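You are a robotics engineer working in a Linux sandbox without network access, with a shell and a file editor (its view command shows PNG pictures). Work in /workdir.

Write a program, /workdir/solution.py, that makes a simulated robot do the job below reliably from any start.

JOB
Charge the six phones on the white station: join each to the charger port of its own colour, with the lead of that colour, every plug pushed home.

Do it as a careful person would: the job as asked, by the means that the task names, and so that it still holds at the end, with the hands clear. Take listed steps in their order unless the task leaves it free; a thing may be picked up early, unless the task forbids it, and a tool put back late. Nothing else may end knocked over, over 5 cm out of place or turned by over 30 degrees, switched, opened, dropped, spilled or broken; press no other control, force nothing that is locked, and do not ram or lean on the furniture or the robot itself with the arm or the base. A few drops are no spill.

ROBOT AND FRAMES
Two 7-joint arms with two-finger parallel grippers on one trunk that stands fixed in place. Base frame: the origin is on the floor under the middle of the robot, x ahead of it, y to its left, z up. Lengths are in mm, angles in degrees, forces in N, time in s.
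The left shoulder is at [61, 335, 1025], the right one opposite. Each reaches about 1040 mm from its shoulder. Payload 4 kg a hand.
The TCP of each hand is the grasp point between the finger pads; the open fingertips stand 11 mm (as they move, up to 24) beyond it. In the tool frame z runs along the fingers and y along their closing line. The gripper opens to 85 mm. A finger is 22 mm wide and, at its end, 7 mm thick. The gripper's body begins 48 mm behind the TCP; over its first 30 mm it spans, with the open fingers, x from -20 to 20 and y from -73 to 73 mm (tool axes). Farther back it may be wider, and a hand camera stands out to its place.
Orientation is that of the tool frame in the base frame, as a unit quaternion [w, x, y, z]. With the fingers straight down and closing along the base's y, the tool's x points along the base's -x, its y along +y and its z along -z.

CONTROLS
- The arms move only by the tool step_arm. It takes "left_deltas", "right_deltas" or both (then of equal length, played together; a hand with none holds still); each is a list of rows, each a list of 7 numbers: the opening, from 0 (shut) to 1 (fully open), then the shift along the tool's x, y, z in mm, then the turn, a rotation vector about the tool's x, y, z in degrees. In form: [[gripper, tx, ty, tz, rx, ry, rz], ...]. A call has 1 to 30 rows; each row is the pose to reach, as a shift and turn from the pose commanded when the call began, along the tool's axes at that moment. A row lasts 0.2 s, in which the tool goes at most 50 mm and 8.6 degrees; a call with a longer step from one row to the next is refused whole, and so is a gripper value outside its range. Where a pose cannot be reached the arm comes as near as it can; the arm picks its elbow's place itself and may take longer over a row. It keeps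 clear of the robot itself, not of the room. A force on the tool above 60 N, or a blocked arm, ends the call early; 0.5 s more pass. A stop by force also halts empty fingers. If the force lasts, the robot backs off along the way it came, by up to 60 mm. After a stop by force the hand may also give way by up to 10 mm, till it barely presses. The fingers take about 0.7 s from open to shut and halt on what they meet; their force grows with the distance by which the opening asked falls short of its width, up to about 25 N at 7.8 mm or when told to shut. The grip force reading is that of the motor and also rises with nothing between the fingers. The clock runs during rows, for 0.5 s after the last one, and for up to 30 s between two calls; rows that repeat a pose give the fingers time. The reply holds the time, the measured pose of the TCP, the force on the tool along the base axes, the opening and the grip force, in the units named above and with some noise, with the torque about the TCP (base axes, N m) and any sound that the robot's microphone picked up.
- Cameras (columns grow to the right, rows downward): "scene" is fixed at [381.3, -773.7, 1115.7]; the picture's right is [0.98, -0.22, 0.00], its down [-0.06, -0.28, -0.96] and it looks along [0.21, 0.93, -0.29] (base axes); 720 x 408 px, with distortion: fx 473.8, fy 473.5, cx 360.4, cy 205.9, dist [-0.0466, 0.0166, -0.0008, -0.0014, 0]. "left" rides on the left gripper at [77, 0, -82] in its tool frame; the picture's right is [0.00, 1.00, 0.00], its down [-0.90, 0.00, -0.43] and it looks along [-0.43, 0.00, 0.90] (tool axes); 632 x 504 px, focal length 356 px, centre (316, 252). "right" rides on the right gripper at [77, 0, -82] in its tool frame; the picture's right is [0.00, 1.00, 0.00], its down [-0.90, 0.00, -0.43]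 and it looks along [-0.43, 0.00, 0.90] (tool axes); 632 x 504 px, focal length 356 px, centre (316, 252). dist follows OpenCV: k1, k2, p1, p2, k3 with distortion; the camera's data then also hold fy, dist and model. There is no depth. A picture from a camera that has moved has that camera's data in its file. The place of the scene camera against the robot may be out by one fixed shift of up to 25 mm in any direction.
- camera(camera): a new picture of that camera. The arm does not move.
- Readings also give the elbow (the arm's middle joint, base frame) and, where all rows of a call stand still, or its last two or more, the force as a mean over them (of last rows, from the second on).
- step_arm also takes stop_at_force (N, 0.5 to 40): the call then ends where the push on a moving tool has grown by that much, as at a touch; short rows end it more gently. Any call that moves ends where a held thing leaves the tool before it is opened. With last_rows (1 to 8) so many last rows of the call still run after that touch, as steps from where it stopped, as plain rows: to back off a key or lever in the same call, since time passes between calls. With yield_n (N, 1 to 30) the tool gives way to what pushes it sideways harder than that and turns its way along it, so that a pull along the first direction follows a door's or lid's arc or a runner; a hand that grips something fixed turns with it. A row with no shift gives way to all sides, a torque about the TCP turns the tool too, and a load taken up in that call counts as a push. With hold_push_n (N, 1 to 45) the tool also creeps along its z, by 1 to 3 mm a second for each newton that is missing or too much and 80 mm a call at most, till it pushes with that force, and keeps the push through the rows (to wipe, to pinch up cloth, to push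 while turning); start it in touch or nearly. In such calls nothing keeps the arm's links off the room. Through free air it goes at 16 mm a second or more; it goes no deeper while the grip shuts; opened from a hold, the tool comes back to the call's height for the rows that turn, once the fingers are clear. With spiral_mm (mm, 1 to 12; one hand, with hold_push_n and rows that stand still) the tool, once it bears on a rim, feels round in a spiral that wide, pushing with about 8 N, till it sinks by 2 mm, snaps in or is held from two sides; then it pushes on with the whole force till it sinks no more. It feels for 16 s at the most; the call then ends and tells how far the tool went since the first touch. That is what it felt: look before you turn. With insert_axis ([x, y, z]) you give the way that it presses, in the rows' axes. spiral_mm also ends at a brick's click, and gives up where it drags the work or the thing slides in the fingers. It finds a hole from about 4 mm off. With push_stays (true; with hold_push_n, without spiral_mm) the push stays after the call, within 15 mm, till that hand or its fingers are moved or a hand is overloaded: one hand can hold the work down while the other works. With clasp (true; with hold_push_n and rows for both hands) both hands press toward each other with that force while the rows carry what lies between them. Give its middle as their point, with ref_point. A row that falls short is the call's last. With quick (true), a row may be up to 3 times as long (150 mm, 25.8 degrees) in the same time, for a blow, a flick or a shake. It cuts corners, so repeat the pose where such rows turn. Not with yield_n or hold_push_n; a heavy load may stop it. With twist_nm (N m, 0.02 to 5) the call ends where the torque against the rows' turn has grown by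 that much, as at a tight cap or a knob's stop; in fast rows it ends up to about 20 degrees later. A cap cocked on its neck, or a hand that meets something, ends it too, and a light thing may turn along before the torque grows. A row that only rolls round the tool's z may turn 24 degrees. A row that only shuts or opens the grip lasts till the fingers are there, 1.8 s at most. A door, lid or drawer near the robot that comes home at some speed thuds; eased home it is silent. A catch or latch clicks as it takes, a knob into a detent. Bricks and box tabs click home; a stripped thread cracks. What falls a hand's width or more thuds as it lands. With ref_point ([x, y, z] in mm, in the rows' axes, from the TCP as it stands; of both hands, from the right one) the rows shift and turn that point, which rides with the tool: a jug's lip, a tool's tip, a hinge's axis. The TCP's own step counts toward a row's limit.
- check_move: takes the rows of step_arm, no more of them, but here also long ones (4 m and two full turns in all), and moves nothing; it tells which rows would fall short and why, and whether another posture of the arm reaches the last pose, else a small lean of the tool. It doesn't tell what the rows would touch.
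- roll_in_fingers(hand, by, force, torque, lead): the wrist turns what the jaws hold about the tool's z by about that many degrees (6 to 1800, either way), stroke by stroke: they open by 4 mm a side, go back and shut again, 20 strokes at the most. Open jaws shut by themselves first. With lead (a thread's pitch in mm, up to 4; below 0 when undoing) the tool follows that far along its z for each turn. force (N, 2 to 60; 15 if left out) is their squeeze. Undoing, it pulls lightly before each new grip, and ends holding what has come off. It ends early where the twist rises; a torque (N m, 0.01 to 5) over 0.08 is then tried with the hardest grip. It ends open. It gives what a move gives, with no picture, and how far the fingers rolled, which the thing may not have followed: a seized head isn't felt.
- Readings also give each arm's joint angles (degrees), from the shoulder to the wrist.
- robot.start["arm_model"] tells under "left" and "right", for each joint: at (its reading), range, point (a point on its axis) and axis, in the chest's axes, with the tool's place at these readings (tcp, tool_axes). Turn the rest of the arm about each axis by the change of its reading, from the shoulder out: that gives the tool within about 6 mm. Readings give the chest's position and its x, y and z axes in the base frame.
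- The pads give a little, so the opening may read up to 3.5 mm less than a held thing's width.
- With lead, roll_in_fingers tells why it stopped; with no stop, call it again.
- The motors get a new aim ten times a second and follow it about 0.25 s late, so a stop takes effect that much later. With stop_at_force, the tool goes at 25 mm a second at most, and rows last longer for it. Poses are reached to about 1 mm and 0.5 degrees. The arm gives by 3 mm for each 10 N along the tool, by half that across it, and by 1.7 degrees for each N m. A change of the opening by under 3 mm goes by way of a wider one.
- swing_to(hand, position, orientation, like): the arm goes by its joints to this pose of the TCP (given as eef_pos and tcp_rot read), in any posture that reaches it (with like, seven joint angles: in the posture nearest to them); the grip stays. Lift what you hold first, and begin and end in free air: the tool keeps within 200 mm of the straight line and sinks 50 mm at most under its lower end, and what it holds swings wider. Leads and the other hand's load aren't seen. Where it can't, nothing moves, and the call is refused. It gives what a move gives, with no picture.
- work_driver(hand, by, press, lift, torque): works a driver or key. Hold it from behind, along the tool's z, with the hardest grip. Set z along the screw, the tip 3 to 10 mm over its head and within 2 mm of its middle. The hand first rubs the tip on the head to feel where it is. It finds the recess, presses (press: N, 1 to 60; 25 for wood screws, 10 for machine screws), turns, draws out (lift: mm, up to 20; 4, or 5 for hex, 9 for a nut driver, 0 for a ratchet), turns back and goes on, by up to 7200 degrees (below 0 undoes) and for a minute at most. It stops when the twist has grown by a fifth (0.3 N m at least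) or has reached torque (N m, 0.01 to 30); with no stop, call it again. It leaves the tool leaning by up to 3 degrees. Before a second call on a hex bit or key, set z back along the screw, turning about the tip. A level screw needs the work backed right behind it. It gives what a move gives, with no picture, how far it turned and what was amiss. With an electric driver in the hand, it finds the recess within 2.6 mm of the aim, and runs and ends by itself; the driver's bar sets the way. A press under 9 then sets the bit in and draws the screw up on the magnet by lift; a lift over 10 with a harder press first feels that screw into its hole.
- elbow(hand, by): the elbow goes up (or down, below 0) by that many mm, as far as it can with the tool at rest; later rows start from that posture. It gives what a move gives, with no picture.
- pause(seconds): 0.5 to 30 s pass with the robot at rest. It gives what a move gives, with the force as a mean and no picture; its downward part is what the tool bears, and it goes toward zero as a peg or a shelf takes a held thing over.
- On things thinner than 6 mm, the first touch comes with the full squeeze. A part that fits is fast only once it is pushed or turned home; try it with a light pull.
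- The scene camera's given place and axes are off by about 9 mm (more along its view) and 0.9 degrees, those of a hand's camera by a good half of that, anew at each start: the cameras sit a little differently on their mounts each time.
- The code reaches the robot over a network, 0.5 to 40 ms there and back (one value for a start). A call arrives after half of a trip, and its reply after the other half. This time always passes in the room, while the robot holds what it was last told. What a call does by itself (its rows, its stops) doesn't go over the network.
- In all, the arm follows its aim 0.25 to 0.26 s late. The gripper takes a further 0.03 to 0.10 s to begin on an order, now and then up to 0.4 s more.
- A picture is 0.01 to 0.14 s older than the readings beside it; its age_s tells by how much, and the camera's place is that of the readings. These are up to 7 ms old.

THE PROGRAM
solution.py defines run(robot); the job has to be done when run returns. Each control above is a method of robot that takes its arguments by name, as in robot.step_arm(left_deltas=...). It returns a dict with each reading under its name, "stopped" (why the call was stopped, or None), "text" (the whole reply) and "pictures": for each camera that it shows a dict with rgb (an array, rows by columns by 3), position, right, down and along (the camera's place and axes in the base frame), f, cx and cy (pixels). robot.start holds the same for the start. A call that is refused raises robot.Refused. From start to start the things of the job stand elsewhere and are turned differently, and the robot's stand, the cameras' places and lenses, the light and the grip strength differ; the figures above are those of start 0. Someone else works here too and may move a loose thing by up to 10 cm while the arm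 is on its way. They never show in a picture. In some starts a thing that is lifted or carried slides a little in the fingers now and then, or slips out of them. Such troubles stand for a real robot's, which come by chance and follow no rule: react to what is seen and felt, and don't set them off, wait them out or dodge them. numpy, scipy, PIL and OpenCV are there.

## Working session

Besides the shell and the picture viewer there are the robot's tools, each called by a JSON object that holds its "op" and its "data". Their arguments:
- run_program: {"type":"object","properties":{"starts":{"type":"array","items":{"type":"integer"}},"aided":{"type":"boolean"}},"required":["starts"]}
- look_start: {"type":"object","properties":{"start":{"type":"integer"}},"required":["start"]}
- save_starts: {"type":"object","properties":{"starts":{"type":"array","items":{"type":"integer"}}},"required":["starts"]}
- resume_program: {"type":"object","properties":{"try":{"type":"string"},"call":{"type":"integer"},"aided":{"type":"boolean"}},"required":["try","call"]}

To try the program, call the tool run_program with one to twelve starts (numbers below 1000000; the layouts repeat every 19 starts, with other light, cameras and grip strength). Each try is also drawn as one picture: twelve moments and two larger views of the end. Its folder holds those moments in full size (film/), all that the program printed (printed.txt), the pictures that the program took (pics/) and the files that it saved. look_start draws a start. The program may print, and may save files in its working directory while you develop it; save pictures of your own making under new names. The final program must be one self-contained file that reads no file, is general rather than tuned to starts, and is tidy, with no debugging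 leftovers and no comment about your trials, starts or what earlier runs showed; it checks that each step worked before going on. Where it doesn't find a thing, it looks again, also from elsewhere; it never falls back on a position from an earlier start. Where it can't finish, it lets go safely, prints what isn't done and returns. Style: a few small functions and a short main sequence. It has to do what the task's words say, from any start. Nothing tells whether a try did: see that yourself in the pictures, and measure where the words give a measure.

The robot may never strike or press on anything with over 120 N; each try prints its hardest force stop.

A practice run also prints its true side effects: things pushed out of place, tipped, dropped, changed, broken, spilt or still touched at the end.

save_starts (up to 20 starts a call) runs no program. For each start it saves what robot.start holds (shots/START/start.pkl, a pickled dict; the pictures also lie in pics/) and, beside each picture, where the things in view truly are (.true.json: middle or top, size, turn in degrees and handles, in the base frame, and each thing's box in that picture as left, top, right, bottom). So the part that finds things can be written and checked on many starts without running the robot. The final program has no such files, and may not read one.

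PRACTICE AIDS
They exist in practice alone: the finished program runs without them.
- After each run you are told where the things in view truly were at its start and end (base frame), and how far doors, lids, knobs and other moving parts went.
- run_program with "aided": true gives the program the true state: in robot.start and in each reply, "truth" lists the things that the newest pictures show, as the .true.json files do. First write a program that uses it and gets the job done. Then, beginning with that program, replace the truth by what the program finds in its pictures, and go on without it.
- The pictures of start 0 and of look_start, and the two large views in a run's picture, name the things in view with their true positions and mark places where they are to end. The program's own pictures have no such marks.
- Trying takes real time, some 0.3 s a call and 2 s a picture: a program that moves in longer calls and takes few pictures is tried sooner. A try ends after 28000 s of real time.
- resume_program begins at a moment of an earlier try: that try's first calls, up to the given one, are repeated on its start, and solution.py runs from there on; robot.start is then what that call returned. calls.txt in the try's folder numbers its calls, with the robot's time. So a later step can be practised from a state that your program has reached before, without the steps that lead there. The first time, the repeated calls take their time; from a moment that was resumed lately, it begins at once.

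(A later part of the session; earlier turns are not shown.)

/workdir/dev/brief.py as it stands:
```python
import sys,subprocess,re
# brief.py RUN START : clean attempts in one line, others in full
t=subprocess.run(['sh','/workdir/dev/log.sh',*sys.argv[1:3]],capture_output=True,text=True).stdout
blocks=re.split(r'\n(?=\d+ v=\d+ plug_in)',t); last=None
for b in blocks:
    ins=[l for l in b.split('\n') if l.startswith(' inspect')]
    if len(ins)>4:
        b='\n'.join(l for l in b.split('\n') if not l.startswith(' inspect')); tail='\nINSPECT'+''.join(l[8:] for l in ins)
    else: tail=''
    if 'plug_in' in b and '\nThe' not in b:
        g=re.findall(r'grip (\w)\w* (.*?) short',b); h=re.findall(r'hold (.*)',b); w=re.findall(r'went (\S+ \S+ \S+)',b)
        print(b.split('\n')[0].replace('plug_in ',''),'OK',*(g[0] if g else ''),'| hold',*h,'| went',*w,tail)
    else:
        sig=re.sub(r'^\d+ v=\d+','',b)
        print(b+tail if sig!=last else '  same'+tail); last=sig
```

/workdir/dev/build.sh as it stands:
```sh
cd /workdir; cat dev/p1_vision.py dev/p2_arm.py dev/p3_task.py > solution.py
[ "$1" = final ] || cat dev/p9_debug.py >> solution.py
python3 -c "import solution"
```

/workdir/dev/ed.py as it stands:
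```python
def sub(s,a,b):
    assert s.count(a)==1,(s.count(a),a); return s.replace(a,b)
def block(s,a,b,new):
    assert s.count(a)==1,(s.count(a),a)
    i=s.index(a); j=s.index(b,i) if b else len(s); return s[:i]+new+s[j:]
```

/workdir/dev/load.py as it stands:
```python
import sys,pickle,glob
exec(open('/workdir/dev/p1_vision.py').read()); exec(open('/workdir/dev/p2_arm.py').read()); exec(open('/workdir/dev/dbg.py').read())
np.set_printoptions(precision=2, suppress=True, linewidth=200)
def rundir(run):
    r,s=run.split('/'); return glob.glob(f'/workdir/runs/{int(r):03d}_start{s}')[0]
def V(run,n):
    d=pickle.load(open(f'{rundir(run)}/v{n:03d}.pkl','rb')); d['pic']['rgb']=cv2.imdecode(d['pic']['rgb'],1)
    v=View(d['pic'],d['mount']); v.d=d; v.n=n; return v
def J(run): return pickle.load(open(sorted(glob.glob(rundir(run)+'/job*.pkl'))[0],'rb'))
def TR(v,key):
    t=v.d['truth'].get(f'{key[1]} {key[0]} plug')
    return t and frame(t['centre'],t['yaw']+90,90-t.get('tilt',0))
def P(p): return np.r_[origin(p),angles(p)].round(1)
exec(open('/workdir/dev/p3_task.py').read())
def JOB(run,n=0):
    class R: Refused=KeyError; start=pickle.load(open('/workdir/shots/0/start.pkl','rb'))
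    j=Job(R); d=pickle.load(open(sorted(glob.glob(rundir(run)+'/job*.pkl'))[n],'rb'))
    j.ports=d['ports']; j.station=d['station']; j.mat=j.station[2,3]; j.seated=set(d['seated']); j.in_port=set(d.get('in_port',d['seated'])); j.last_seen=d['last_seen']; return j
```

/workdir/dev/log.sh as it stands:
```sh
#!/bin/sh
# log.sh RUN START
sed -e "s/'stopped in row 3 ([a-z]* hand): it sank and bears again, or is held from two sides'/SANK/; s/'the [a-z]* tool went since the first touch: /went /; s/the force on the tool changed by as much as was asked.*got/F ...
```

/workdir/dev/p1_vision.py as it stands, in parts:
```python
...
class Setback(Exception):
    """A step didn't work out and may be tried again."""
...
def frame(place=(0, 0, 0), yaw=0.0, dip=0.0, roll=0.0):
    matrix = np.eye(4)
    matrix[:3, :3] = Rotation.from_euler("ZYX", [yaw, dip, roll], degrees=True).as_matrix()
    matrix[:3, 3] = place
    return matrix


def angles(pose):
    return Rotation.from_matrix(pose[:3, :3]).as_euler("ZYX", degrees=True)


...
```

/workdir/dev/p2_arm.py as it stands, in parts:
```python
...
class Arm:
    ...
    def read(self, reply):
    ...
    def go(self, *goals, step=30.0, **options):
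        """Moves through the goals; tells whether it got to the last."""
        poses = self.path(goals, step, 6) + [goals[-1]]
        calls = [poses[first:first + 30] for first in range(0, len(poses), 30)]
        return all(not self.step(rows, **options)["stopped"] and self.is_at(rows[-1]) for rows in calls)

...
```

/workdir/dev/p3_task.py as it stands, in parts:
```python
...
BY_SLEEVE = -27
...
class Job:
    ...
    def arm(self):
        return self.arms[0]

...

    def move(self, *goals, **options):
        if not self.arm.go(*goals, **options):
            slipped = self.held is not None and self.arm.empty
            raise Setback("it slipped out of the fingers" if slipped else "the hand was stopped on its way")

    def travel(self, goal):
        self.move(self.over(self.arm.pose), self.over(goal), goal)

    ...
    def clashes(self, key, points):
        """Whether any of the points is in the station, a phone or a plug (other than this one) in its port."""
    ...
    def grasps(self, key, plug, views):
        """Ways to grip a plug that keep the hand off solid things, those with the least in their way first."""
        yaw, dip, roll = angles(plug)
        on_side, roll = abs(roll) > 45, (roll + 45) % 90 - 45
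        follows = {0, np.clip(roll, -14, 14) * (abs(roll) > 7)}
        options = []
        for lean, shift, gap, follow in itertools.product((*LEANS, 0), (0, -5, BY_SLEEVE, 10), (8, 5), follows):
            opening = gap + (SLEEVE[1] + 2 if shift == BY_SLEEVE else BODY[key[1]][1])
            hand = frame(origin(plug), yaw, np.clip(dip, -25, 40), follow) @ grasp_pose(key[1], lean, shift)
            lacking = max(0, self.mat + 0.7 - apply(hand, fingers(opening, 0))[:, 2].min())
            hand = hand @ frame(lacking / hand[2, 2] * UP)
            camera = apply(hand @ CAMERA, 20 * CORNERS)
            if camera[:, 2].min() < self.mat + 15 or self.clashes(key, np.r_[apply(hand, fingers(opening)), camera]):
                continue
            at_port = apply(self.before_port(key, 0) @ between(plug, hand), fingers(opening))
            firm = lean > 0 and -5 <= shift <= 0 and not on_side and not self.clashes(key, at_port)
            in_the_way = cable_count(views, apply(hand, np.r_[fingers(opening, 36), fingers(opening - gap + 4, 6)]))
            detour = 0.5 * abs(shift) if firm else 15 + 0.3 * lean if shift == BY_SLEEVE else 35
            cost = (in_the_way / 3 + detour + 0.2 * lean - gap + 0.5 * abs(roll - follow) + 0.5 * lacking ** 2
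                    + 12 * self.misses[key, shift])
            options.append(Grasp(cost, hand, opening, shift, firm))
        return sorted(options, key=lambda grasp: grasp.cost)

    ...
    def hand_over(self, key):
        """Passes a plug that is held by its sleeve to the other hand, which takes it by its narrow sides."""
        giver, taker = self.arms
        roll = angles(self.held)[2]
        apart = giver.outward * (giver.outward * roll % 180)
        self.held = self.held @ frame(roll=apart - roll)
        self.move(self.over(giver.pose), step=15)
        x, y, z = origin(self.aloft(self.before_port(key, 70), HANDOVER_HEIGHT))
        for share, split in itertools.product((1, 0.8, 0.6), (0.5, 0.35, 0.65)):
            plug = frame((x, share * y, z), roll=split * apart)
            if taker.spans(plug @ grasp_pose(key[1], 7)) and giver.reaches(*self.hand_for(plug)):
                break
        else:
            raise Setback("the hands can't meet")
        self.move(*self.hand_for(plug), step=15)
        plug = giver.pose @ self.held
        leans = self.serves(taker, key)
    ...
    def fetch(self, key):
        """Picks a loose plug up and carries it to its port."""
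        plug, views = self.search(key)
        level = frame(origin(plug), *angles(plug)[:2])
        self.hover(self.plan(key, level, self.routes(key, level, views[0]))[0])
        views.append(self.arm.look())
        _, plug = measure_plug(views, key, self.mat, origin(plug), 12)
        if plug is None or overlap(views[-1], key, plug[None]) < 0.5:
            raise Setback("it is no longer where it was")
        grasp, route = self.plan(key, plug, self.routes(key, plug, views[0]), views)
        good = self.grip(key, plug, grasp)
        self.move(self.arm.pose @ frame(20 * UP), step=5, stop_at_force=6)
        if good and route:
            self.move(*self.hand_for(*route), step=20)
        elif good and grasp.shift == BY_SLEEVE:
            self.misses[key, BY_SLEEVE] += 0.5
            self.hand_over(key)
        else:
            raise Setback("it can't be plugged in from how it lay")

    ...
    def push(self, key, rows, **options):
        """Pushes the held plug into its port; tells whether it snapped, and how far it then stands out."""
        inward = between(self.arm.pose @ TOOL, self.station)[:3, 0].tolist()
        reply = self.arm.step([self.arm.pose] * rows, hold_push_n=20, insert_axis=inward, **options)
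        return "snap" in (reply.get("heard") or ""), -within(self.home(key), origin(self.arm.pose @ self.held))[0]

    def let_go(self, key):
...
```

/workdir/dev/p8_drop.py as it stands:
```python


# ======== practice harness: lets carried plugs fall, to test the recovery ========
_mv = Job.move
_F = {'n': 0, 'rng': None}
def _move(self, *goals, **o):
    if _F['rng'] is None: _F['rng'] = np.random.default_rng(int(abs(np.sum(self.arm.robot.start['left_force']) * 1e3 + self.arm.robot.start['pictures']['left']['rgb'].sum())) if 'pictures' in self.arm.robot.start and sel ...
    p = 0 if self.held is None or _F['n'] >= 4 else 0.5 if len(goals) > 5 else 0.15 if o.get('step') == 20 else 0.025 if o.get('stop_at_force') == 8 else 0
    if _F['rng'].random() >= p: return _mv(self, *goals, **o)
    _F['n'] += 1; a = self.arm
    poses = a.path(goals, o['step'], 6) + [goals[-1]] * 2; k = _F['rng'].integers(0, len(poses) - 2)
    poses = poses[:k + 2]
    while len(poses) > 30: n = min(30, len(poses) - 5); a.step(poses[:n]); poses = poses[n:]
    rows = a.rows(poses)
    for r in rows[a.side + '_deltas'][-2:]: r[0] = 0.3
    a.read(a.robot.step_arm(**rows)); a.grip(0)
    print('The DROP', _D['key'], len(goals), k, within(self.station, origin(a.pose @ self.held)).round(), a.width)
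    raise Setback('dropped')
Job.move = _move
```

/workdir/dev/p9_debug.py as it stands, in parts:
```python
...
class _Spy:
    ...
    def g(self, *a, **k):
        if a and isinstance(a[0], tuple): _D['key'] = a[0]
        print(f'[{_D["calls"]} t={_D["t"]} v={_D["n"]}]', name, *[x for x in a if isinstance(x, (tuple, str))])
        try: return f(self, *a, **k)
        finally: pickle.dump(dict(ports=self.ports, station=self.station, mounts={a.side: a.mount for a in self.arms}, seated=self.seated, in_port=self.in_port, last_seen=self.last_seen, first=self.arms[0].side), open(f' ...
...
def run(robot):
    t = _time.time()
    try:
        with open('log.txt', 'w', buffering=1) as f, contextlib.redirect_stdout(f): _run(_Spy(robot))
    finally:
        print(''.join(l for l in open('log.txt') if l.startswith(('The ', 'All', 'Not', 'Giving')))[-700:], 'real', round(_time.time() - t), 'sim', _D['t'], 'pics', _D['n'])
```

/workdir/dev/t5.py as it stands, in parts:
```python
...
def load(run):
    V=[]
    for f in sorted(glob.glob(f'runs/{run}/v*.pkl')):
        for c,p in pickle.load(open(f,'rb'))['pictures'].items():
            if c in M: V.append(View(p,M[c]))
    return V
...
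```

{"op": "run_program", "data": {"starts": [121,125,152,153,154,155,156,157,158,160,161,164], "aided": true}}

```text
start 121: the program ran to its end; ended at 706 s after 418 calls; force stops 0; side effects: none; picture: runs/018_start121/film.png
truly, at the start (base frame, mm): red lead middle [539.0, -118.0, 770.0]; large red plug middle [518.0, -24.0, 772.0], turned 1.0 degrees; small red plug middle [558.0, -27.0, 771.0], turned 1.0 degrees; yellow lead middle [470.0, -332.0, 770.0]; large yellow plug middle [449.0, -238.0, 772.0], turned 1.0 degrees; small yellow plug middle [489.0, -241.0, 771.0], turned 1.0 degrees; blue lead middle [537.0, 95.0, 770.0]; large blue plug middle [516.0, 189.0, 772.0], turned 1.0 degrees; small blue plug middle [556.0, 186.0, 771.0], turned 1.0 degrees; pink lead middle [465.0, 94.0, 770.0]; large pink plug middle [444.0, 188.0, 772.0], turned 1.0 degrees; small pink plug middle [484.0, 185.0, 771.0], turned 1.0 degrees; purple lead middle [542.0, -331.0, 770.0]; large purple plug middle [521.0, -237.0, 772.0], turned 1.0 degrees; small purple plug middle [561.0, -240.0, 771.0], turned 1.0 degrees; orange lead middle [468.0, -119.0, 770.0]
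truly, at the end (base frame, mm): red lead middle [522.0, 73.0, 787.0]; large red plug middle [580.0, 5.0, 788.0], turned -89.0 degrees; small red plug middle [603.0, 123.0, 823.0], turned -89.0 degrees; yellow lead middle [527.0, 34.0, 789.0]; large yellow plug middle [579.0, 72.0, 788.0], turned -88.0 degrees; small yellow plug middle [604.0, 35.0, 823.0], turned -90.0 degrees; blue lead middle [527.0, -95.0, 787.0]; large blue plug middle [582.0, -131.0, 789.0], turned 91.0 degrees; small blue plug middle [605.0, -53.0, 823.0], turned -89.0 degrees; pink lead middle [515.0, -104.0, 799.0]; large pink plug middle [581.0, -64.0, 788.0], turned -89.0 degrees; small pink plug middle [606.0, -141.0, 824.0], turned -90.0 degrees; purple lead middle [509.0, -247.0, 791.0]; large purple plug middle [583.0, -268.0, 788.0], turned -89.0 degrees; small purple plug middle [607.0, -229.0, 823.0], turned -89.0 degrees; orange lead middle [524.0, -262.0, 798.0]
All twelve plugs are pushed home.
 real 1908 sim 705.7 pics 79

start 125: the program ran to its end; ended at 723 s after 397 calls; force stops 0; side effects: none; picture: runs/018_start125/film.png
truly, at the start (base frame, mm): red lead middle [645.0, -150.0, 770.0]; large red plug middle [625.0, -56.0, 772.0], turned 0.0 degrees; small red plug middle [665.0, -59.0, 771.0], turned 0.0 degrees; yellow lead middle [573.0, -363.0, 770.0]; large yellow plug middle [553.0, -269.0, 772.0], turned 0.0 degrees; small yellow plug middle [593.0, -272.0, 771.0], turned 0.0 degrees; blue lead middle [645.0, 63.0, 770.0]; large blue plug middle [625.0, 157.0, 772.0], turned 0.0 degrees; small blue plug middle [665.0, 154.0, 771.0], turned 0.0 degrees; pink lead middle [573.0, 63.0, 770.0]; large pink plug middle [553.0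, 157.0, 772.0], turned 0.0 degrees; small pink plug middle [593.0, 154.0, 771.0], turned 0.0 degrees; purple lead middle [645.0, -363.0, 770.0]; large purple plug middle [625.0, -269.0, 772.0], turned 0.0 degrees; small purple plug middle [665.0, -272.0, 771.0], turned 0.0 degrees; orange lead middle [573.0, -150.0, 770.0]
truly, at the end (base frame, mm): red lead middle [627.0, 45.0, 788.0]; large red plug middle [687.0, -28.0, 788.0], turned -91.0 degrees; small red plug middle [711.0, 90.0, 823.0], turned -89.0 degrees; yellow lead middle [632.0, 9.0, 790.0]; large yellow plug middle [687.0, 40.0, 788.0], turned -90.0 degrees; small yellow plug middle [711.0, 3.0, 823.0], turned -92.0 degrees; blue lead middle [621.0, -128.0, 791.0]; large blue plug middle [687.0, -164.0, 788.0], turned -90.0 degrees; small blue plug middle [711.0, -85.0, 823.0], turned -90.0 degrees; pink lead middle [619.0, -133.0, 798.0]; large pink plug middle [687.0, -96.0, 788.0], turned -91.0 degrees; small pink plug middle [711.0, -174.0, 824.0], turned -90.0 degrees; purple lead middle [613.0, -280.0, 792.0]; large purple plug middle [687.0, -300.0, 788.0], turned -90.0 degrees; small purple plug middle [711.0, -262.0, 823.0], turned -89.0 degrees; orange lead middle [627.0, -294.0, 799.0]
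All twelve plugs are pushed home.
 real 1824 sim 722.7 pics 82

start 152: the program ran to its end; ended at 714 s after 388 calls; force stops 0; side effects: none; picture: runs/018_start152/film.png
truly, at the start (base frame, mm): red lead middle [633.0, -112.0, 770.0]; large red plug middle [614.0, -18.0, 772.0], turned 0.0 degrees; small red plug middle [654.0, -22.0, 771.0], turned 0.0 degrees; yellow lead middle [561.0, -325.0, 770.0]; large yellow plug middle [541.0, -231.0, 772.0], turned 0.0 degrees; small yellow plug middle [581.0, -235.0, 771.0], turned 0.0 degrees; blue lead middle [634.0, 100.0, 770.0]; large blue plug middle [615.0, 195.0, 772.0], turned 0.0 degrees; small blue plug middle [655.0, 191.0, 771.0], turned 0.0 degrees; pink lead middle [562.0, 101.0, 770.0]; large pink plug middle [543.0, 195.0, 772.0], turned 0.0 degrees; small pink plug middle [583.0, 191.0, 771.0], turned 0.0 degrees; purple lead middle [633.0, -325.0, 770.0]; large purple plug middle [613.0, -231.0, 772.0], turned 0.0 degrees; small purple plug middle [653.0, -235.0, 771.0], turned 0.0 degrees; orange lead middle [562.0, -112.0, 770.0]
truly, at the end (base frame, mm): red lead middle [628.0, 84.0, 790.0]; large red plug middle [676.0, 10.0, 788.0], turned -91.0 degrees; small red plug middle [701.0, 127.0, 823.0], turned -90.0 degrees; yellow lead middle [625.0, 40.0, 789.0]; large yellow plug middle [676.0, 78.0, 788.0], turned -91.0 degrees; small yellow plug middle [700.0, 40.0, 823.0], turned -92.0 degrees; blue lead middle [609.0, -88.0, 792.0]; large blue plug middle [676.0, -127.0, 789.0], turned -90.0 degrees; small blue plug middle [700.0, -50.0, 823.0], turned -90.0 degrees; pink lead middle [606.0, -92.0, 796.0]; large pink plug middle [676.0, -59.0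, 788.0], turned -90.0 degrees; small pink plug middle [700.0, -136.0, 824.0], turned -90.0 degrees; purple lead middle [602.0, -242.0, 792.0]; large purple plug middle [675.0, -263.0, 788.0], turned -90.0 degrees; small purple plug middle [700.0, -224.0, 823.0], turned -90.0 degrees; orange lead middle [616.0, -257.0, 798.0]
All twelve plugs are pushed home.
 real 1789 sim 714.0 pics 79

start 153: the program ran to its end; ended at 776 s after 416 calls; force stops 0; side effects: none; picture: runs/018_start153/film.png
truly, at the start (base frame, mm): red lead middle [645.0, -50.0, 770.0]; large red plug middle [625.0, 44.0, 772.0], turned 0.0 degrees; small red plug middle [665.0, 41.0, 771.0], turned 0.0 degrees; yellow lead middle [573.0, -263.0, 770.0]; large yellow plug middle [553.0, -169.0, 772.0], turned 0.0 degrees; small yellow plug middle [593.0, -172.0, 771.0], turned 0.0 degrees; blue lead middle [645.0, 163.0, 770.0]; large blue plug middle [625.0, 257.0, 772.0], turned 0.0 degrees; small blue plug middle [665.0, 254.0, 771.0], turned 0.0 degrees; pink lead middle [573.0, 163.0, 770.0]; large pink plug middle [553.0, 257.0, 772.0], turned 0.0 degrees; small pink plug middle [593.0, 254.0, 771.0], turned 0.0 degrees; purple lead middle [645.0, -263.0, 770.0]; large purple plug middle [625.0, -169.0, 772.0], turned 0.0 degrees; small purple plug middle [665.0, -172.0, 771.0], turned 0.0 degrees; orange lead middle [573.0, -50.0, 770.0]
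truly, at the end (base frame, mm): red lead middle [626.0, 146.0, 789.0]; large red plug middle [687.0, 72.0, 788.0], turned -92.0 degrees; small red plug middle [711.0, 189.0, 823.0], turned -89.0 degrees; yellow lead middle [665.0, 125.0, 800.0]; large yellow plug middle [687.0, 140.0, 788.0], turned -91.0 degrees; small yellow plug middle [711.0, 102.0, 824.0], turned 91.0 degrees; blue lead middle [621.0, -27.0, 793.0]; large blue plug middle [687.0, -64.0, 789.0], turned -91.0 degrees; small blue plug middle [711.0, 13.0, 823.0], turned -89.0 degrees; pink lead middle [624.0, -31.0, 801.0]; large pink plug middle [687.0, 4.0, 788.0], turned -90.0 degrees; small pink plug middle [711.0, -74.0, 824.0], turned -90.0 degrees; purple lead middle [614.0, -181.0, 790.0]; large purple plug middle [687.0, -200.0, 788.0], turned -89.0 degrees; small purple plug middle [711.0, -162.0, 823.0], turned -90.0 degrees; orange lead middle [628.0, -195.0, 797.0]
The small yellow plug: it has slid in the fingers.
All twelve plugs are pushed home.
 real 1981 sim 775.8 pics 84

start 154: the program ran to its end; ended at 694 s after 419 calls; force stops 0; side effects: none; picture: runs/018_start154/film.png
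truly, at the start (base frame, mm): red lead middle [585.0, -113.0, 770.0]; large red plug middle [564.0, -19.0, 772.0], turned 0.0 degrees; small red plug middle [604.0, -22.0, 771.0], turned 0.0 degrees; yellow lead middle [514.0, -327.0, 770.0]; large yellow plug middle [494.0, -233.0, 772.0], turned 0.0 degrees; small yellow plug middle [534.0, -236.0, 771.0], turned 0.0 degrees; blue lead middle [583.0, 99.0, 770.0]; large blue plug middle [563.0, 194.0, 772.0], turned 0.0 degrees; small blue plug middle [603.0, 191.0, 771.0], turned 0.0 degrees; pink lead middle [511.0, 99.0, 770.0]; large pink plug middle [491.0, 193.0, 772.0], turned 0.0 degrees; small pink plug middle [531.0, 190.0, 771.0], turned 0.0 degrees; purple lead middle [586.0, -326.0, 770.0]; large purple plug middle [566.0, -232.0, 772.0], turned 0.0 degrees; small purple plug middle [606.0, -235.0, 771.0], turned 0.0 degrees; orange lead middle [513.0, -114.0, 770.0]
truly, at the end (base frame, mm): red lead middle [578.0, 80.0, 789.0]; large red plug middle [626.0, 9.0, 788.0], turned -90.0 degrees; small red plug middle [650.0, 127.0, 823.0], turned -87.0 degrees; yellow lead middle [574.0, 38.0, 788.0]; large yellow plug middle [626.0, 77.0, 788.0], turned -89.0 degrees; small yellow plug middle [650.0, 40.0, 823.0], turned -90.0 degrees; blue lead middle [574.0, -90.0, 786.0]; pink lead middle [558.0, -98.0, 798.0]; purple lead middle [559.0, -242.0, 806.0]; large purple plug middle [628.0, -263.0, 788.0], turned -89.0 degrees; small purple plug middle [652.0, -224.0, 823.0], turned -90.0 degrees; orange lead middle [564.0, -253.0, 812.0]; large orange plug middle [628.0, -195.0, 788.0], turned -88.0 degrees; small orange plug middle [652.0, -312.0, 823.0], turned -92.0 degrees; booster volt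 dial middle [515.0, 489.0, 778.0], turned to 0.0 degrees (shut 0.0, open 270.0); battery booster middle [610.0, 515.0, 807.0], turned -90.0 degrees
truly, parts that move: booster volt dial turns from 0 (shut) to 270 (open) degrees: 0 at the start, 0 to 0 on the way, 0 at the end
All twelve plugs are pushed home.
 real 1868 sim 693.9 pics 79

start 155: the program ran to its end; ended at 1024 s after 621 calls; force stops 0; side effects: none; picture: runs/018_start155/film.png
truly, at the start (base frame, mm): red lead middle [636.0, -110.0, 770.0]; large red plug middle [615.0, -16.0, 772.0], turned 1.0 degrees; small red plug middle [655.0, -19.0, 771.0], turned 1.0 degrees; yellow lead middle [566.0, -324.0, 770.0]; large yellow plug middle [545.0, -230.0, 772.0], turned 1.0 degrees; small yellow plug middle [585.0, -233.0, 771.0], turned 1.0 degrees; blue lead middle [634.0, 103.0, 770.0]; large blue plug middle [613.0, 197.0, 772.0], turned 1.0 degrees; small blue plug middle [653.0, 194.0, 771.0], turned 1.0 degrees; pink lead middle [562.0, 102.0, 770.0]; large pink plug middle [541.0, 196.0, 772.0], turned 1.0 degrees; small pink plug middle [581.0, 193.0, 771.0], turned 1.0 degrees; purple lead middle [638.0, -323.0, 770.0]; large purple plug middle [617.0, -229.0, 772.0], turned 1.0 degrees; small purple plug middle [657.0, -232.0, 771.0], turned 1.0 degrees; orange lead middle [564.0, -111.0, 770.0]
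truly, at the end (base frame, mm): red lead middle [619.0, 81.0, 787.0]; large red plug middle [677.0, 13.0, 788.0], turned -90.0 degrees; small red plug middle [700.0, 130.0, 823.0], turned -88.0 degrees; yellow lead middle [624.0, 41.0, 789.0]; large yellow plug middle [677.0, 80.0, 788.0], turned -88.0 degrees; small yellow plug middle [701.0, 43.0, 823.0], turned -91.0 degrees; blue lead middle [626.0, -90.0, 787.0]; large blue plug middle [679.0, -123.0, 788.0], turned 90.0 degrees; small blue plug middle [702.0, -45.0, 823.0], turned -88.0 degrees; pink lead middle [605.0, -109.0, 790.0]; large pink plug middle [678.0, -56.0, 788.0], turned -89.0 degrees; small pink plug middle [703.0, -134.0, 824.0], turned -89.0 degrees; purple lead middle [606.0, -239.0, 791.0]; large purple plug middle [680.0, -260.0, 788.0], turned -89.0 degrees; small purple plug middle [703.0, -221.0, 823.0], turned -89.0 degrees; orange lead middle [620.0, -254.0, 798.0]
The small pink plug: it didn't snap home.
The small pink plug: the fingers missed it.
The small pink plug: no hand reaches it.
The small pink plug: no hand reaches it.
The small pink plug: no hand reaches it.
The small pink plug: no hand reaches it.
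The small pink plug: no hand reaches it.
The small pink plug: no hand reaches it.
The small pink plug: no hand reaches it.
The small pink plug: no hand reaches it.
The small pink plug: the other hand couldn't take it to its port.
All twelve plugs are pushed home.
 real 2591 sim 1023.8 pics 125

start 156: the program ran to its end; ended at 786 s after 409 calls; force stops 0; side effects: none; picture: runs/018_start156/film.png
truly, at the start (base frame, mm): red lead middle [629.0, -15.0, 770.0]; large red plug middle [610.0, 79.0, 772.0], turned 0.0 degrees; small red plug middle [650.0, 76.0, 771.0], turned 0.0 degrees; yellow lead middle [558.0, -228.0, 770.0]; large yellow plug middle [537.0, -134.0, 772.0], turned 0.0 degrees; small yellow plug middle [577.0, -137.0, 771.0], turned 0.0 degrees; blue lead middle [630.0, 198.0, 770.0]; large blue plug middle [610.0, 292.0, 772.0], turned 0.0 degrees; small blue plug middle [650.0, 289.0, 771.0], turned 0.0 degrees; pink lead middle [558.0, 198.0, 770.0]; large pink plug middle [538.0, 292.0, 772.0], turned 0.0 degrees; small pink plug middle [578.0, 289.0, 771.0], turned 0.0 degrees; purple lead middle [630.0, -228.0, 770.0]; large purple plug middle [609.0, -134.0, 772.0], turned 0.0 degrees; small purple plug middle [649.0, -137.0, 771.0], turned 0.0 degrees; orange lead middle [558.0, -15.0, 770.0]
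truly, at the end (base frame, mm): red lead middle [612.0, 180.0, 788.0]; large red plug middle [672.0, 107.0, 788.0], turned -91.0 degrees; small red plug middle [696.0, 224.0, 823.0], turned -88.0 degrees; yellow lead middle [620.0, 143.0, 791.0]; large yellow plug middle [672.0, 175.0, 788.0], turned -90.0 degrees; small yellow plug middle [696.0, 137.0, 824.0], turned -90.0 degrees; blue lead middle [605.0, 6.0, 790.0]; large blue plug middle [672.0, -29.0, 788.0], turned -91.0 degrees; small blue plug middle [696.0, 48.0, 823.0], turned -89.0 degrees; pink lead middle [607.0, 1.0, 804.0]; large pink plug middle [672.0, 39.0, 788.0], turned -90.0 degrees; small pink plug middle [696.0, -40.0, 824.0], turned -90.0 degrees; purple lead middle [598.0, -144.0, 790.0]; large purple plug middle [672.0, -165.0, 788.0], turned -90.0 degrees; small purple plug middle [696.0, -127.0, 823.0], turned -90.0 degrees; orange lead middle [612.0, -159.0, 798.0]
The small purple plug: it slipped out of the fingers.
All twelve plugs are pushed home.
 real 1955 sim 785.8 pics 82

start 157: the program ran to its end; ended at 772 s after 400 calls; force stops 0; side effects: none; picture: runs/018_start157/film.png
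truly, at the start (base frame, mm): red lead middle [645.0, 0.0, 770.0]; large red plug middle [625.0, 94.0, 772.0], turned 0.0 degrees; small red plug middle [665.0, 91.0, 771.0], turned 0.0 degrees; yellow lead middle [573.0, -213.0, 770.0]; large yellow plug middle [553.0, -119.0, 772.0], turned 0.0 degrees; small yellow plug middle [593.0, -122.0, 771.0], turned 0.0 degrees; blue lead middle [645.0, 213.0, 770.0]; large blue plug middle [625.0, 307.0, 772.0], turned 0.0 degrees; small blue plug middle [665.0, 304.0, 771.0], turned 0.0 degrees; pink lead middle [573.0, 213.0, 770.0]; large pink plug middle [553.0, 307.0, 772.0], turned 0.0 degrees; small pink plug middle [593.0, 304.0, 771.0], turned 0.0 degrees; purple lead middle [645.0, -213.0, 770.0]; large purple plug middle [625.0, -119.0, 772.0], turned 0.0 degrees; small purple plug middle [665.0, -122.0, 771.0], turned 0.0 degrees; orange lead middle [573.0, 0.0, 770.0]
truly, at the end (base frame, mm): red lead middle [639.0, 196.0, 790.0]; large red plug middle [687.0, 123.0, 788.0], turned -92.0 degrees; small red plug middle [712.0, 239.0, 823.0], turned -89.0 degrees; yellow lead middle [637.0, 151.0, 789.0]; large yellow plug middle [688.0, 190.0, 788.0], turned -90.0 degrees; small yellow plug middle [712.0, 152.0, 823.0], turned -90.0 degrees; blue lead middle [621.0, 24.0, 789.0]; large blue plug middle [688.0, -14.0, 788.0], turned -90.0 degrees; small blue plug middle [712.0, 63.0, 823.0], turned -89.0 degrees; pink lead middle [621.0, 15.0, 808.0]; large pink plug middle [687.0, 54.0, 788.0], turned -90.0 degrees; small pink plug middle [712.0, -24.0, 824.0], turned -90.0 degrees; purple lead middle [614.0, -130.0, 791.0]; large purple plug middle [687.0, -150.0, 788.0], turned -89.0 degrees;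 small purple plug middle [711.0, -112.0, 823.0], turned -90.0 degrees; orange lead middle [627.0, -144.0, 798.0]
All twelve plugs are pushed home.
 real 1882 sim 771.7 pics 79

start 158: the program ran to its end; ended at 691 s after 384 calls; force stops 0; side effects: none; picture: runs/018_start158/film.png
truly, at the start (base frame, mm): red lead middle [535.0, -172.0, 770.0]; large red plug middle [515.0, -78.0, 772.0], turned 0.0 degrees; small red plug middle [555.0, -82.0, 771.0], turned 0.0 degrees; yellow lead middle [463.0, -385.0, 770.0]; large yellow plug middle [443.0, -291.0, 772.0], turned 0.0 degrees; small yellow plug middle [483.0, -295.0, 771.0], turned 0.0 degrees; blue lead middle [535.0, 40.0, 770.0]; large blue plug middle [515.0, 135.0, 772.0], turned 0.0 degrees; small blue plug middle [555.0, 131.0, 771.0], turned 0.0 degrees; pink lead middle [463.0, 40.0, 770.0]; large pink plug middle [443.0, 135.0, 772.0], turned 0.0 degrees; small pink plug middle [483.0, 131.0, 771.0], turned 0.0 degrees; purple lead middle [535.0, -385.0, 770.0]; large purple plug middle [515.0, -291.0, 772.0], turned 0.0 degrees; small purple plug middle [555.0, -295.0, 771.0], turned 0.0 degrees; orange lead middle [463.0, -172.0, 770.0]
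truly, at the end (base frame, mm): red lead middle [529.0, 24.0, 790.0]; large red plug middle [577.0, -50.0, 788.0], turned -91.0 degrees; small red plug middle [602.0, 68.0, 824.0], turned -89.0 degrees; yellow lead middle [526.0, -19.0, 789.0]; large yellow plug middle [577.0, 18.0, 788.0], turned -90.0 degrees; small yellow plug middle [601.0, -20.0, 823.0], turned -92.0 degrees; blue lead middle [510.0, -149.0, 790.0]; large blue plug middle [577.0, -186.0, 789.0], turned -90.0 degrees; small blue plug middle [601.0, -109.0, 823.0], turned -89.0 degrees; pink lead middle [510.0, -156.0, 805.0]; large pink plug middle [577.0, -118.0, 788.0], turned -90.0 degrees; small pink plug middle [601.0, -197.0, 824.0], turned -90.0 degrees; purple lead middle [503.0, -302.0, 791.0]; large purple plug middle [577.0, -322.0, 788.0], turned -89.0 degrees; small purple plug middle [601.0, -284.0, 823.0], turned -90.0 degrees; orange lead middle [517.0, -316.0, 798.0]
All twelve plugs are pushed home.
 real 1717 sim 690.5 pics 79

start 160: the program ran to its end; ended at 738 s after 405 calls; force stops 0; side effects: none; picture: runs/018_start160/film.png
truly, at the start (base frame, mm): red lead middle [545.0, 50.0, 770.0]; large red plug middle [525.0, 144.0, 772.0], turned 0.0 degrees; small red plug middle [565.0, 141.0, 771.0], turned 0.0 degrees; yellow lead middle [473.0, -163.0, 770.0]; large yellow plug middle [453.0, -69.0, 772.0], turned 0.0 degrees; small yellow plug middle [493.0, -72.0, 771.0], turned 0.0 degrees; blue lead middle [545.0, 263.0, 770.0]; large blue plug middle [525.0, 357.0, 772.0], turned 0.0 degrees; small blue plug middle [565.0, 354.0, 771.0], turned 0.0 degrees; pink lead middle [473.0, 263.0, 770.0]; large pink plug middle [453.0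, 357.0, 772.0], turned 0.0 degrees; small pink plug middle [493.0, 354.0, 771.0], turned 0.0 degrees; purple lead middle [545.0, -163.0, 770.0]; large purple plug middle [525.0, -69.0, 772.0], turned 0.0 degrees; small purple plug middle [565.0, -72.0, 771.0], turned 0.0 degrees; orange lead middle [473.0, 50.0, 770.0]
truly, at the end (base frame, mm): red lead middle [527.0, 245.0, 788.0]; large red plug middle [587.0, 172.0, 788.0], turned -91.0 degrees; small red plug middle [611.0, 289.0, 823.0], turned -89.0 degrees; yellow lead middle [535.0, 206.0, 790.0]; large yellow plug middle [588.0, 240.0, 788.0], turned -90.0 degrees; small yellow plug middle [611.0, 203.0, 823.0], turned -91.0 degrees; blue lead middle [520.0, 72.0, 791.0]; large blue plug middle [587.0, 36.0, 789.0], turned -90.0 degrees; small blue plug middle [612.0, 114.0, 823.0], turned -90.0 degrees; pink lead middle [522.0, 68.0, 800.0]; large pink plug middle [587.0, 104.0, 788.0], turned -90.0 degrees; small pink plug middle [612.0, 26.0, 824.0], turned -90.0 degrees; purple lead middle [514.0, -77.0, 792.0]; large purple plug middle [587.0, -100.0, 788.0], turned -90.0 degrees; small purple plug middle [611.0, -62.0, 823.0], turned -90.0 degrees; orange lead middle [527.0, -92.0, 798.0]
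The small orange plug: it slipped out of the fingers.
All twelve plugs are pushed home.
 real 1868 sim 737.9 pics 82

start 161: the program ran to its end; ended at 759 s after 424 calls; force stops 0; side effects: none; picture: runs/018_start161/film.png
truly, at the start (base frame, mm): red lead middle [630.0, 24.0, 770.0]; large red plug middle [611.0, 118.0, 772.0], turned 0.0 degrees; small red plug middle [651.0, 115.0, 771.0], turned 0.0 degrees; yellow lead middle [558.0, -189.0, 770.0]; large yellow plug middle [538.0, -95.0, 772.0], turned 0.0 degrees; small yellow plug middle [578.0, -98.0, 771.0], turned 0.0 degrees; blue lead middle [631.0, 237.0, 770.0]; large blue plug middle [611.0, 331.0, 772.0], turned 0.0 degrees; small blue plug middle [651.0, 328.0, 771.0], turned 0.0 degrees; pink lead middle [559.0, 237.0, 770.0]; large pink plug middle [539.0, 331.0, 772.0], turned 0.0 degrees; small pink plug middle [579.0, 328.0, 771.0], turned 0.0 degrees; purple lead middle [630.0, -189.0, 770.0]; large purple plug middle [610.0, -95.0, 772.0], turned 0.0 degrees; small purple plug middle [650.0, -98.0, 771.0], turned 0.0 degrees; orange lead middle [559.0, 24.0, 770.0]
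truly, at the end (base frame, mm): red lead middle [616.0, 215.0, 787.0]; large red plug middle [673.0, 146.0, 788.0], turned -91.0 degrees; small red plug middle [698.0, 263.0, 823.0], turned -89.0 degrees; yellow lead middle [620.0, 177.0, 789.0]; large yellow plug middle [673.0, 213.0, 788.0], turned -89.0 degrees; small yellow plug middle [697.0, 176.0, 823.0], turned -91.0 degrees; blue lead middle [619.0, 43.0, 787.0]; large blue plug middle [673.0, 10.0, 789.0], turned 90.0 degrees; small blue plug middle [697.0, 87.0, 823.0], turned -90.0 degrees; pink lead middle [608.0, 39.0, 801.0]; large pink plug middle [673.0, 78.0, 788.0], turned -90.0 degrees; small pink plug middle [697.0, -1.0, 824.0], turned -90.0 degrees; purple lead middle [599.0, -106.0, 791.0]; large purple plug middle [672.0, -126.0, 788.0], turned -89.0 degrees; small purple plug middle [697.0, -88.0, 823.0], turned -90.0 degrees; orange lead middle [613.0, -121.0, 798.0]
All twelve plugs are pushed home.
 real 1948 sim 758.8 pics 79

start 164: the program ran to its end; ended at 725 s after 399 calls; force stops 0; side effects: none; picture: runs/018_start164/film.png
truly, at the start (base frame, mm): red lead middle [595.0, -50.0, 770.0]; large red plug middle [575.0, 44.0, 772.0], turned 0.0 degrees; small red plug middle [615.0, 41.0, 771.0], turned 0.0 degrees; yellow lead middle [523.0, -263.0, 770.0]; large yellow plug middle [503.0, -169.0, 772.0], turned 0.0 degrees; small yellow plug middle [543.0, -172.0, 771.0], turned 0.0 degrees; blue lead middle [595.0, 163.0, 770.0]; large blue plug middle [575.0, 257.0, 772.0], turned 0.0 degrees; small blue plug middle [615.0, 254.0, 771.0], turned 0.0 degrees; pink lead middle [523.0, 163.0, 770.0]; large pink plug middle [503.0, 257.0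, 772.0], turned 0.0 degrees; small pink plug middle [543.0, 254.0, 771.0], turned 0.0 degrees; purple lead middle [595.0, -263.0, 770.0]; large purple plug middle [575.0, -169.0, 772.0], turned 0.0 degrees; small purple plug middle [615.0, -172.0, 771.0], turned 0.0 degrees; orange lead middle [523.0, -50.0, 770.0]
truly, at the end (base frame, mm): red lead middle [577.0, 146.0, 788.0]; large red plug middle [637.0, 73.0, 788.0], turned -93.0 degrees; small red plug middle [662.0, 189.0, 823.0], turned -89.0 degrees; yellow lead middle [586.0, 107.0, 790.0]; large yellow plug middle [638.0, 140.0, 788.0], turned -90.0 degrees; small yellow plug middle [661.0, 103.0, 824.0], turned -93.0 degrees; blue lead middle [570.0, -24.0, 789.0]; large blue plug middle [638.0, -64.0, 789.0], turned -90.0 degrees; small blue plug middle [662.0, 13.0, 823.0], turned -89.0 degrees; pink lead middle [574.0, -31.0, 806.0]; large pink plug middle [638.0, 4.0, 788.0], turned -90.0 degrees; small pink plug middle [662.0, -74.0, 824.0], turned -90.0 degrees; purple lead middle [564.0, -179.0, 791.0]; large purple plug middle [638.0, -200.0, 788.0], turned -89.0 degrees; small purple plug middle [662.0, -162.0, 823.0], turned -90.0 degrees; orange lead middle [577.0, -193.0, 798.0]
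All twelve plugs are pushed home.
 real 1926 sim 724.9 pics 79
```

```bash
cd /workdir; grep -h -B1 "left the tool" runs/018_start*/all.log | sed 's/\] \[.*\] \[/] [/' | cut -c1-130; python3 dev/brief.py 18 153 | grep -A7 "plug_in" | grep -v route| cut -c1-110; python3 dev/brief.py 18 155 | sed -n '/blueL OK/,$p' | grep -v "^ route" | sed 's/^[0-9]* v=\([0-9]*\) plug_in/v\1/' | cut -c1-110 | awk '!s[$0]++' | head -40
```

```text
369 660.9 step_arm r [689.5, -139.1, 845.9] 13.0 [0.0, 0.0, 1.0] []
370 662.5 step_arm r [698.5, -138.7, 846.1] 0.0 [-0.1, -0.5, -0.3] ['the right tool went since the first touch: [3.1, -0.2, -0.2]'
--
196 381.1 step_arm r [638.7, -134.4, 812.8] 12.3 [0.0, -1.2, -0.3] []
197 382.9 step_arm r [644.4, -133.0, 868.4] 0.1 [-0.5, -0.2, 0.1] ['stopped in row 7 (right hand): the held thing left the tool']
--
241 459.9 step_arm l [489.6, 111.7, 812.5] 12.3 [-0.2, 0.4, 0.1] []
242 461.8 step_arm l [504.0, 66.2, 869.1] 0.0 [-0.6, 0.5, 0.2] ['stopped in row 8 (left hand): the held thing left the tool']
107 v=26 plug_in yellowS
 m 27 28 29 yellowS 0.91 592.4 -170.5 772.4 90.2 0.1 -1.1 593 -172 771 90 0
 grip right 20.5 0 True -2 -1. -25. 1. short 0.9 -2.1 0.6 12.4
 hold -1 0 -4.3 0.07
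TheS yellow plug: it has slid in the fingers.
 set down at 609.72 40.27 767.67 74.85513413635702 54.78140517208513
313 v=58 blueL OK l 14.6 -27 False 8 -0. 0. -89. | hold -0.1 1 1.2 0.03 | went 7.7 0.5 1.1 
v62 pinkS
 m 63 64 65 pinkS 0.87 561.1 197.2 774. 99.2 -0.6 -26.7 561 196 774 99 0
 grip right 20.5 0 True 4 -2. -7. 13. short 1.5 -0.6 -0.4 13.0
 hold -0.8 3 0.8 0.14
 # 370 662.5 went 3.1 -0.2 -0.2 row 3 right: the held thing left the tool
 # 371 force right -19.2 -4.5 5.3 702.3 -138.8 846.5
 pushed False -2.3
 # 373 force right -4.8 0.5 0.2 706 -145.8 892.3
TheS pink plug: it didnt snap home.
 # 374 force right -4.2 0.6 -0.4 705.9 -145.9 892.0
v66 pinkS
 inspect pinkS None
 m 70 71 pinkS 0.57 662.7 -147. 787.9 -88.5 -3.7 -36.5 667 -144 780 0 30
 m 72 73 74 pinkS 0.84 666.7 -145.2 781.9 -57.5 32.3 -72.8 667 -144 780 0 30
 grip right 14.6 -27 False 30 -25. -1. 87. short 1.5 1.3 0.9 1.2
TheS pink plug: the fingers missed it.
v74 pinkS
 m 75 76 pinkS 0.66 704.6 -53.9 799.6 84.9 6.4 59.2 667 -144 780 -1 29
 m 77 78 pinkS 0.62 703. -47.5 801.4 94.7 -4.3 53.2 667 -144 780 -1 29
TheS pink plug: no hand reaches it.
v80 pinkS
v82 pinkS
 m 83 84 pinkS 0.7 666.9 -145.5 781.2 -80.3 4.8 -22.7 667 -144 780 -1 29
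v84 pinkS
 m 85 86 pinkS 0.6 703.1 -71.1 801.1 -42.5 43.4 -29.2 667 -144 780 -1 29
 m 87 88 pinkS 0.58 697.4 -51.4 807.4 102.9 -13.4 30.9 667 -144 780 -1 29
 m 87 89 pinkS 0.51 661.1 -148.8 788.8 -91.2 -1.7 -26.7 667 -144 780 -1 29
 m 90 91 pinkS 0.79 667.8 -144.8 779.4 -89.4 -15.6 -35.1 667 -144 780 -1 29
v91 pinkS
 m 92 93 pinkS 0.73 668.2 -146. 777.6 -88.6 -28.8 -51.3 667 -144 780 -1 29
v93 pinkS
 m 94 95 pinkS 0.74 668.2 -144.3 779.4 -54.2 36.3 -79.8 667 -144 780 -1 29
 m 94 95 96 pinkS 0.67 666.8 -146.1 781.2 -66.9 25.1 85. 667 -144 780 -1 29
v96 pinkS
 m 97 98 pinkS 0.6 702.3 -63.6 802.2 -94.6 -5.1 -54.3 667 -144 780 -1 29
 m 99 100 pinkS 0.54 721.1 -58.5 779.3 39.8 40.5 28.1 667 -144 780 -1 29
v102 pinkS
 m 103 104 pinkS 0.79 669.3 -145.6 776.9 -67.5 2.3 -47.7 667 -144 780 -1 29
v104 pinkS
```

```bash
cd /workdir; cat > /tmp/e.py <<'E'
exec(open('/workdir/dev/ed.py').read())
f='/workdir/dev/p3_task.py'; s=open(f).read()
s=block(s,"    def move(self, *goals","    def travel(",'''    def check_grip(self):
        if self.held is not None and self.arm.empty:
            raise Setback("it slipped out of the fingers")

    def move(self, *goals, **options):
        arrived = self.arm.go(*goals, **options)
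        self.check_grip()
        if not arrived:
            raise Setback("the hand was stopped on its way")

''')
s=sub(s,"insert_axis=inward, **options)\n","insert_axis=inward, **options)\n        self.check_grip()\n")
s=sub(s,"        follows = {0, np.clip(roll, -14, 14) * (abs(roll) > 7)}\n","        follows = {0, np.clip(roll, -14, 14) * (abs(roll) > 7), -20, 20}\n")
s=sub(s,"            firm = lean > 0 and -5 <= shift <= 0 and not on_side and not self.clashes(key, at_port)\n",
"""            square = not on_side and abs(roll - follow) < 19
            firm = square and lean > 0 and -5 <= shift <= 0 and not self.clashes(key, at_port)
""")
open(f,'w').write(s)
f='/workdir/dev/p8_drop.py'; s=open(f).read()
s=sub(s,"0.5 if len(goals) > 5 else 0.15 if o.get('step') == 20 else 0.025","0.45 if len(goals) > 5 else 0.2 if o.get('step') == 20 else 0.005")
s=sub(s,"k = _F['rng'].integers(0, len(poses) - 2)","k = _F['rng'].integers(0, len(poses) - 2 if _F['rng'].random() < 0.25 else min(14, len(poses) - 2))")
s=sub(s,"_F['n'] >= 4","_F['n'] >= 5")
open(f,'w').write(s)
f='/workdir/dev/p9_debug.py'; s=open(f).read()
s=sub(s,"print(''.join(l for l in open('log.txt') if l.startswith(('The ', 'All', 'Not', 'Giving')))[-700:],","L = [l for l in open('log.txt') if l.startswith(('The ', 'All', 'Not', 'Giving')) and 'dropped' not in l]; print(sum('DROP' in l for l in L), 'drops', sum('plug:' in l for l in L), 'setbacks', L[-1:],")
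open(f,'w').write(s)
E
python3 /tmp/e.py; cat > /tmp/t.py <<'E'
exec(open('/workdir/dev/load.py').read())
import time,re
j=JOB('18/155',14); j.in_port.discard(('pink','small')); print(len(j.in_port))
for p in ([666.9,-145.5,781.2,-80.3,4.8,-22.7],[668.2,-146,777.6,-88.6,-28.8,-51.3],[666.8,-146.1,781.2,-66.9,25.1,85],[561.1,197.2,774,99.2,-0.6,-26.7],[561.1,197.2,774,99.2,-0.6,-36.7],[561.1,197.2,773,99.2,-0.6,-18]):
    t=time.time(); g=j.grasps(('pink','small'),frame(p[:3],*p[3:]),[V('18/155',n) for n in ((72,73,74) if p[0]>600 else (63,64,65))]); print(len(g),round(time.time()-t,1),[(round(x.cost),x.shift,x.firm,*angles(x.hand).round()[1:].tolist()) for x in g[:3]])
r=[abs(float(m)) for f in glob.glob('/workdir/runs/01[3678]*/log.txt') for m in re.findall(r'True\) -?\d+ \[.*? (\S+)\] short',open(f).read())]
print(len(r),sorted(x for x in r if x>9))
E
python3 /tmp/t.py
```

```text
11
10 0.3 [(48, 10, np.False_, 5.0, 20.0), (50, 10, np.False_, -2.0, 20.0), (51, 10, np.False_, -9.0, 20.0)]
4 0.2 [(38, 10, False, -25.0, 20.0), (40, 10, False, -25.0, 20.0), (41, 10, False, -25.0, 14.0)]
14 0.2 [(42, 10, False, 11.0, 18.0), (43, 10, False, 19.0, 19.0), (44, 10, False, 1.0, 18.0)]
160 0.7 [(4, 0, True, -7.0, -14.0), (5, 0, True, -15.0, -15.0), (6, 0, True, -7.0, -14.0)]
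160 0.6 [(12, 0, True, -7.0, -20.0), (12, 0, True, -7.0, -20.0), (13, 0, True, -15.0, -21.0)]
160 0.7 [(2, 0, True, -8.0, -0.0), (3, 0, True, -7.0, -14.0), (4, 0, True, -16.0, 0.0)]
621 [10.0, 10.0, 10.0, 11.0, 13.0, 14.0, 14.0, 14.0, 15.0, 16.0, 18.0, 18.0, 20.0, 21.0, 21.0, 22.0, 22.0, 23.0, 24.0, 27.0]
```

```bash
cd /workdir; cat > /tmp/e.py <<'E'
exec(open('/workdir/dev/ed.py').read())
f='/workdir/dev/p3_task.py'; s=open(f).read()
s=sub(s,"abs(roll - follow) < 19","abs(roll - follow) <= abs(roll)")
s=sub(s,"itertools.product((1, 0.8, 0.6), (0.5, 0.35, 0.65))","itertools.product((1, 0.8, 0.6), (0.5, 0.4, 0.6))")
s=sub(s,"        elif good and grasp.shift == BY_SLEEVE:\n","        elif good and grasp.shift == BY_SLEEVE and abs(angles(self.held)[2]) > 65:\n")
open(f,'w').write(s)
E
python3 /tmp/e.py; sh dev/build.sh; cat dev/p8_drop.py >> solution.py; python3 -c "import solution"
```

```text
(no output)
```

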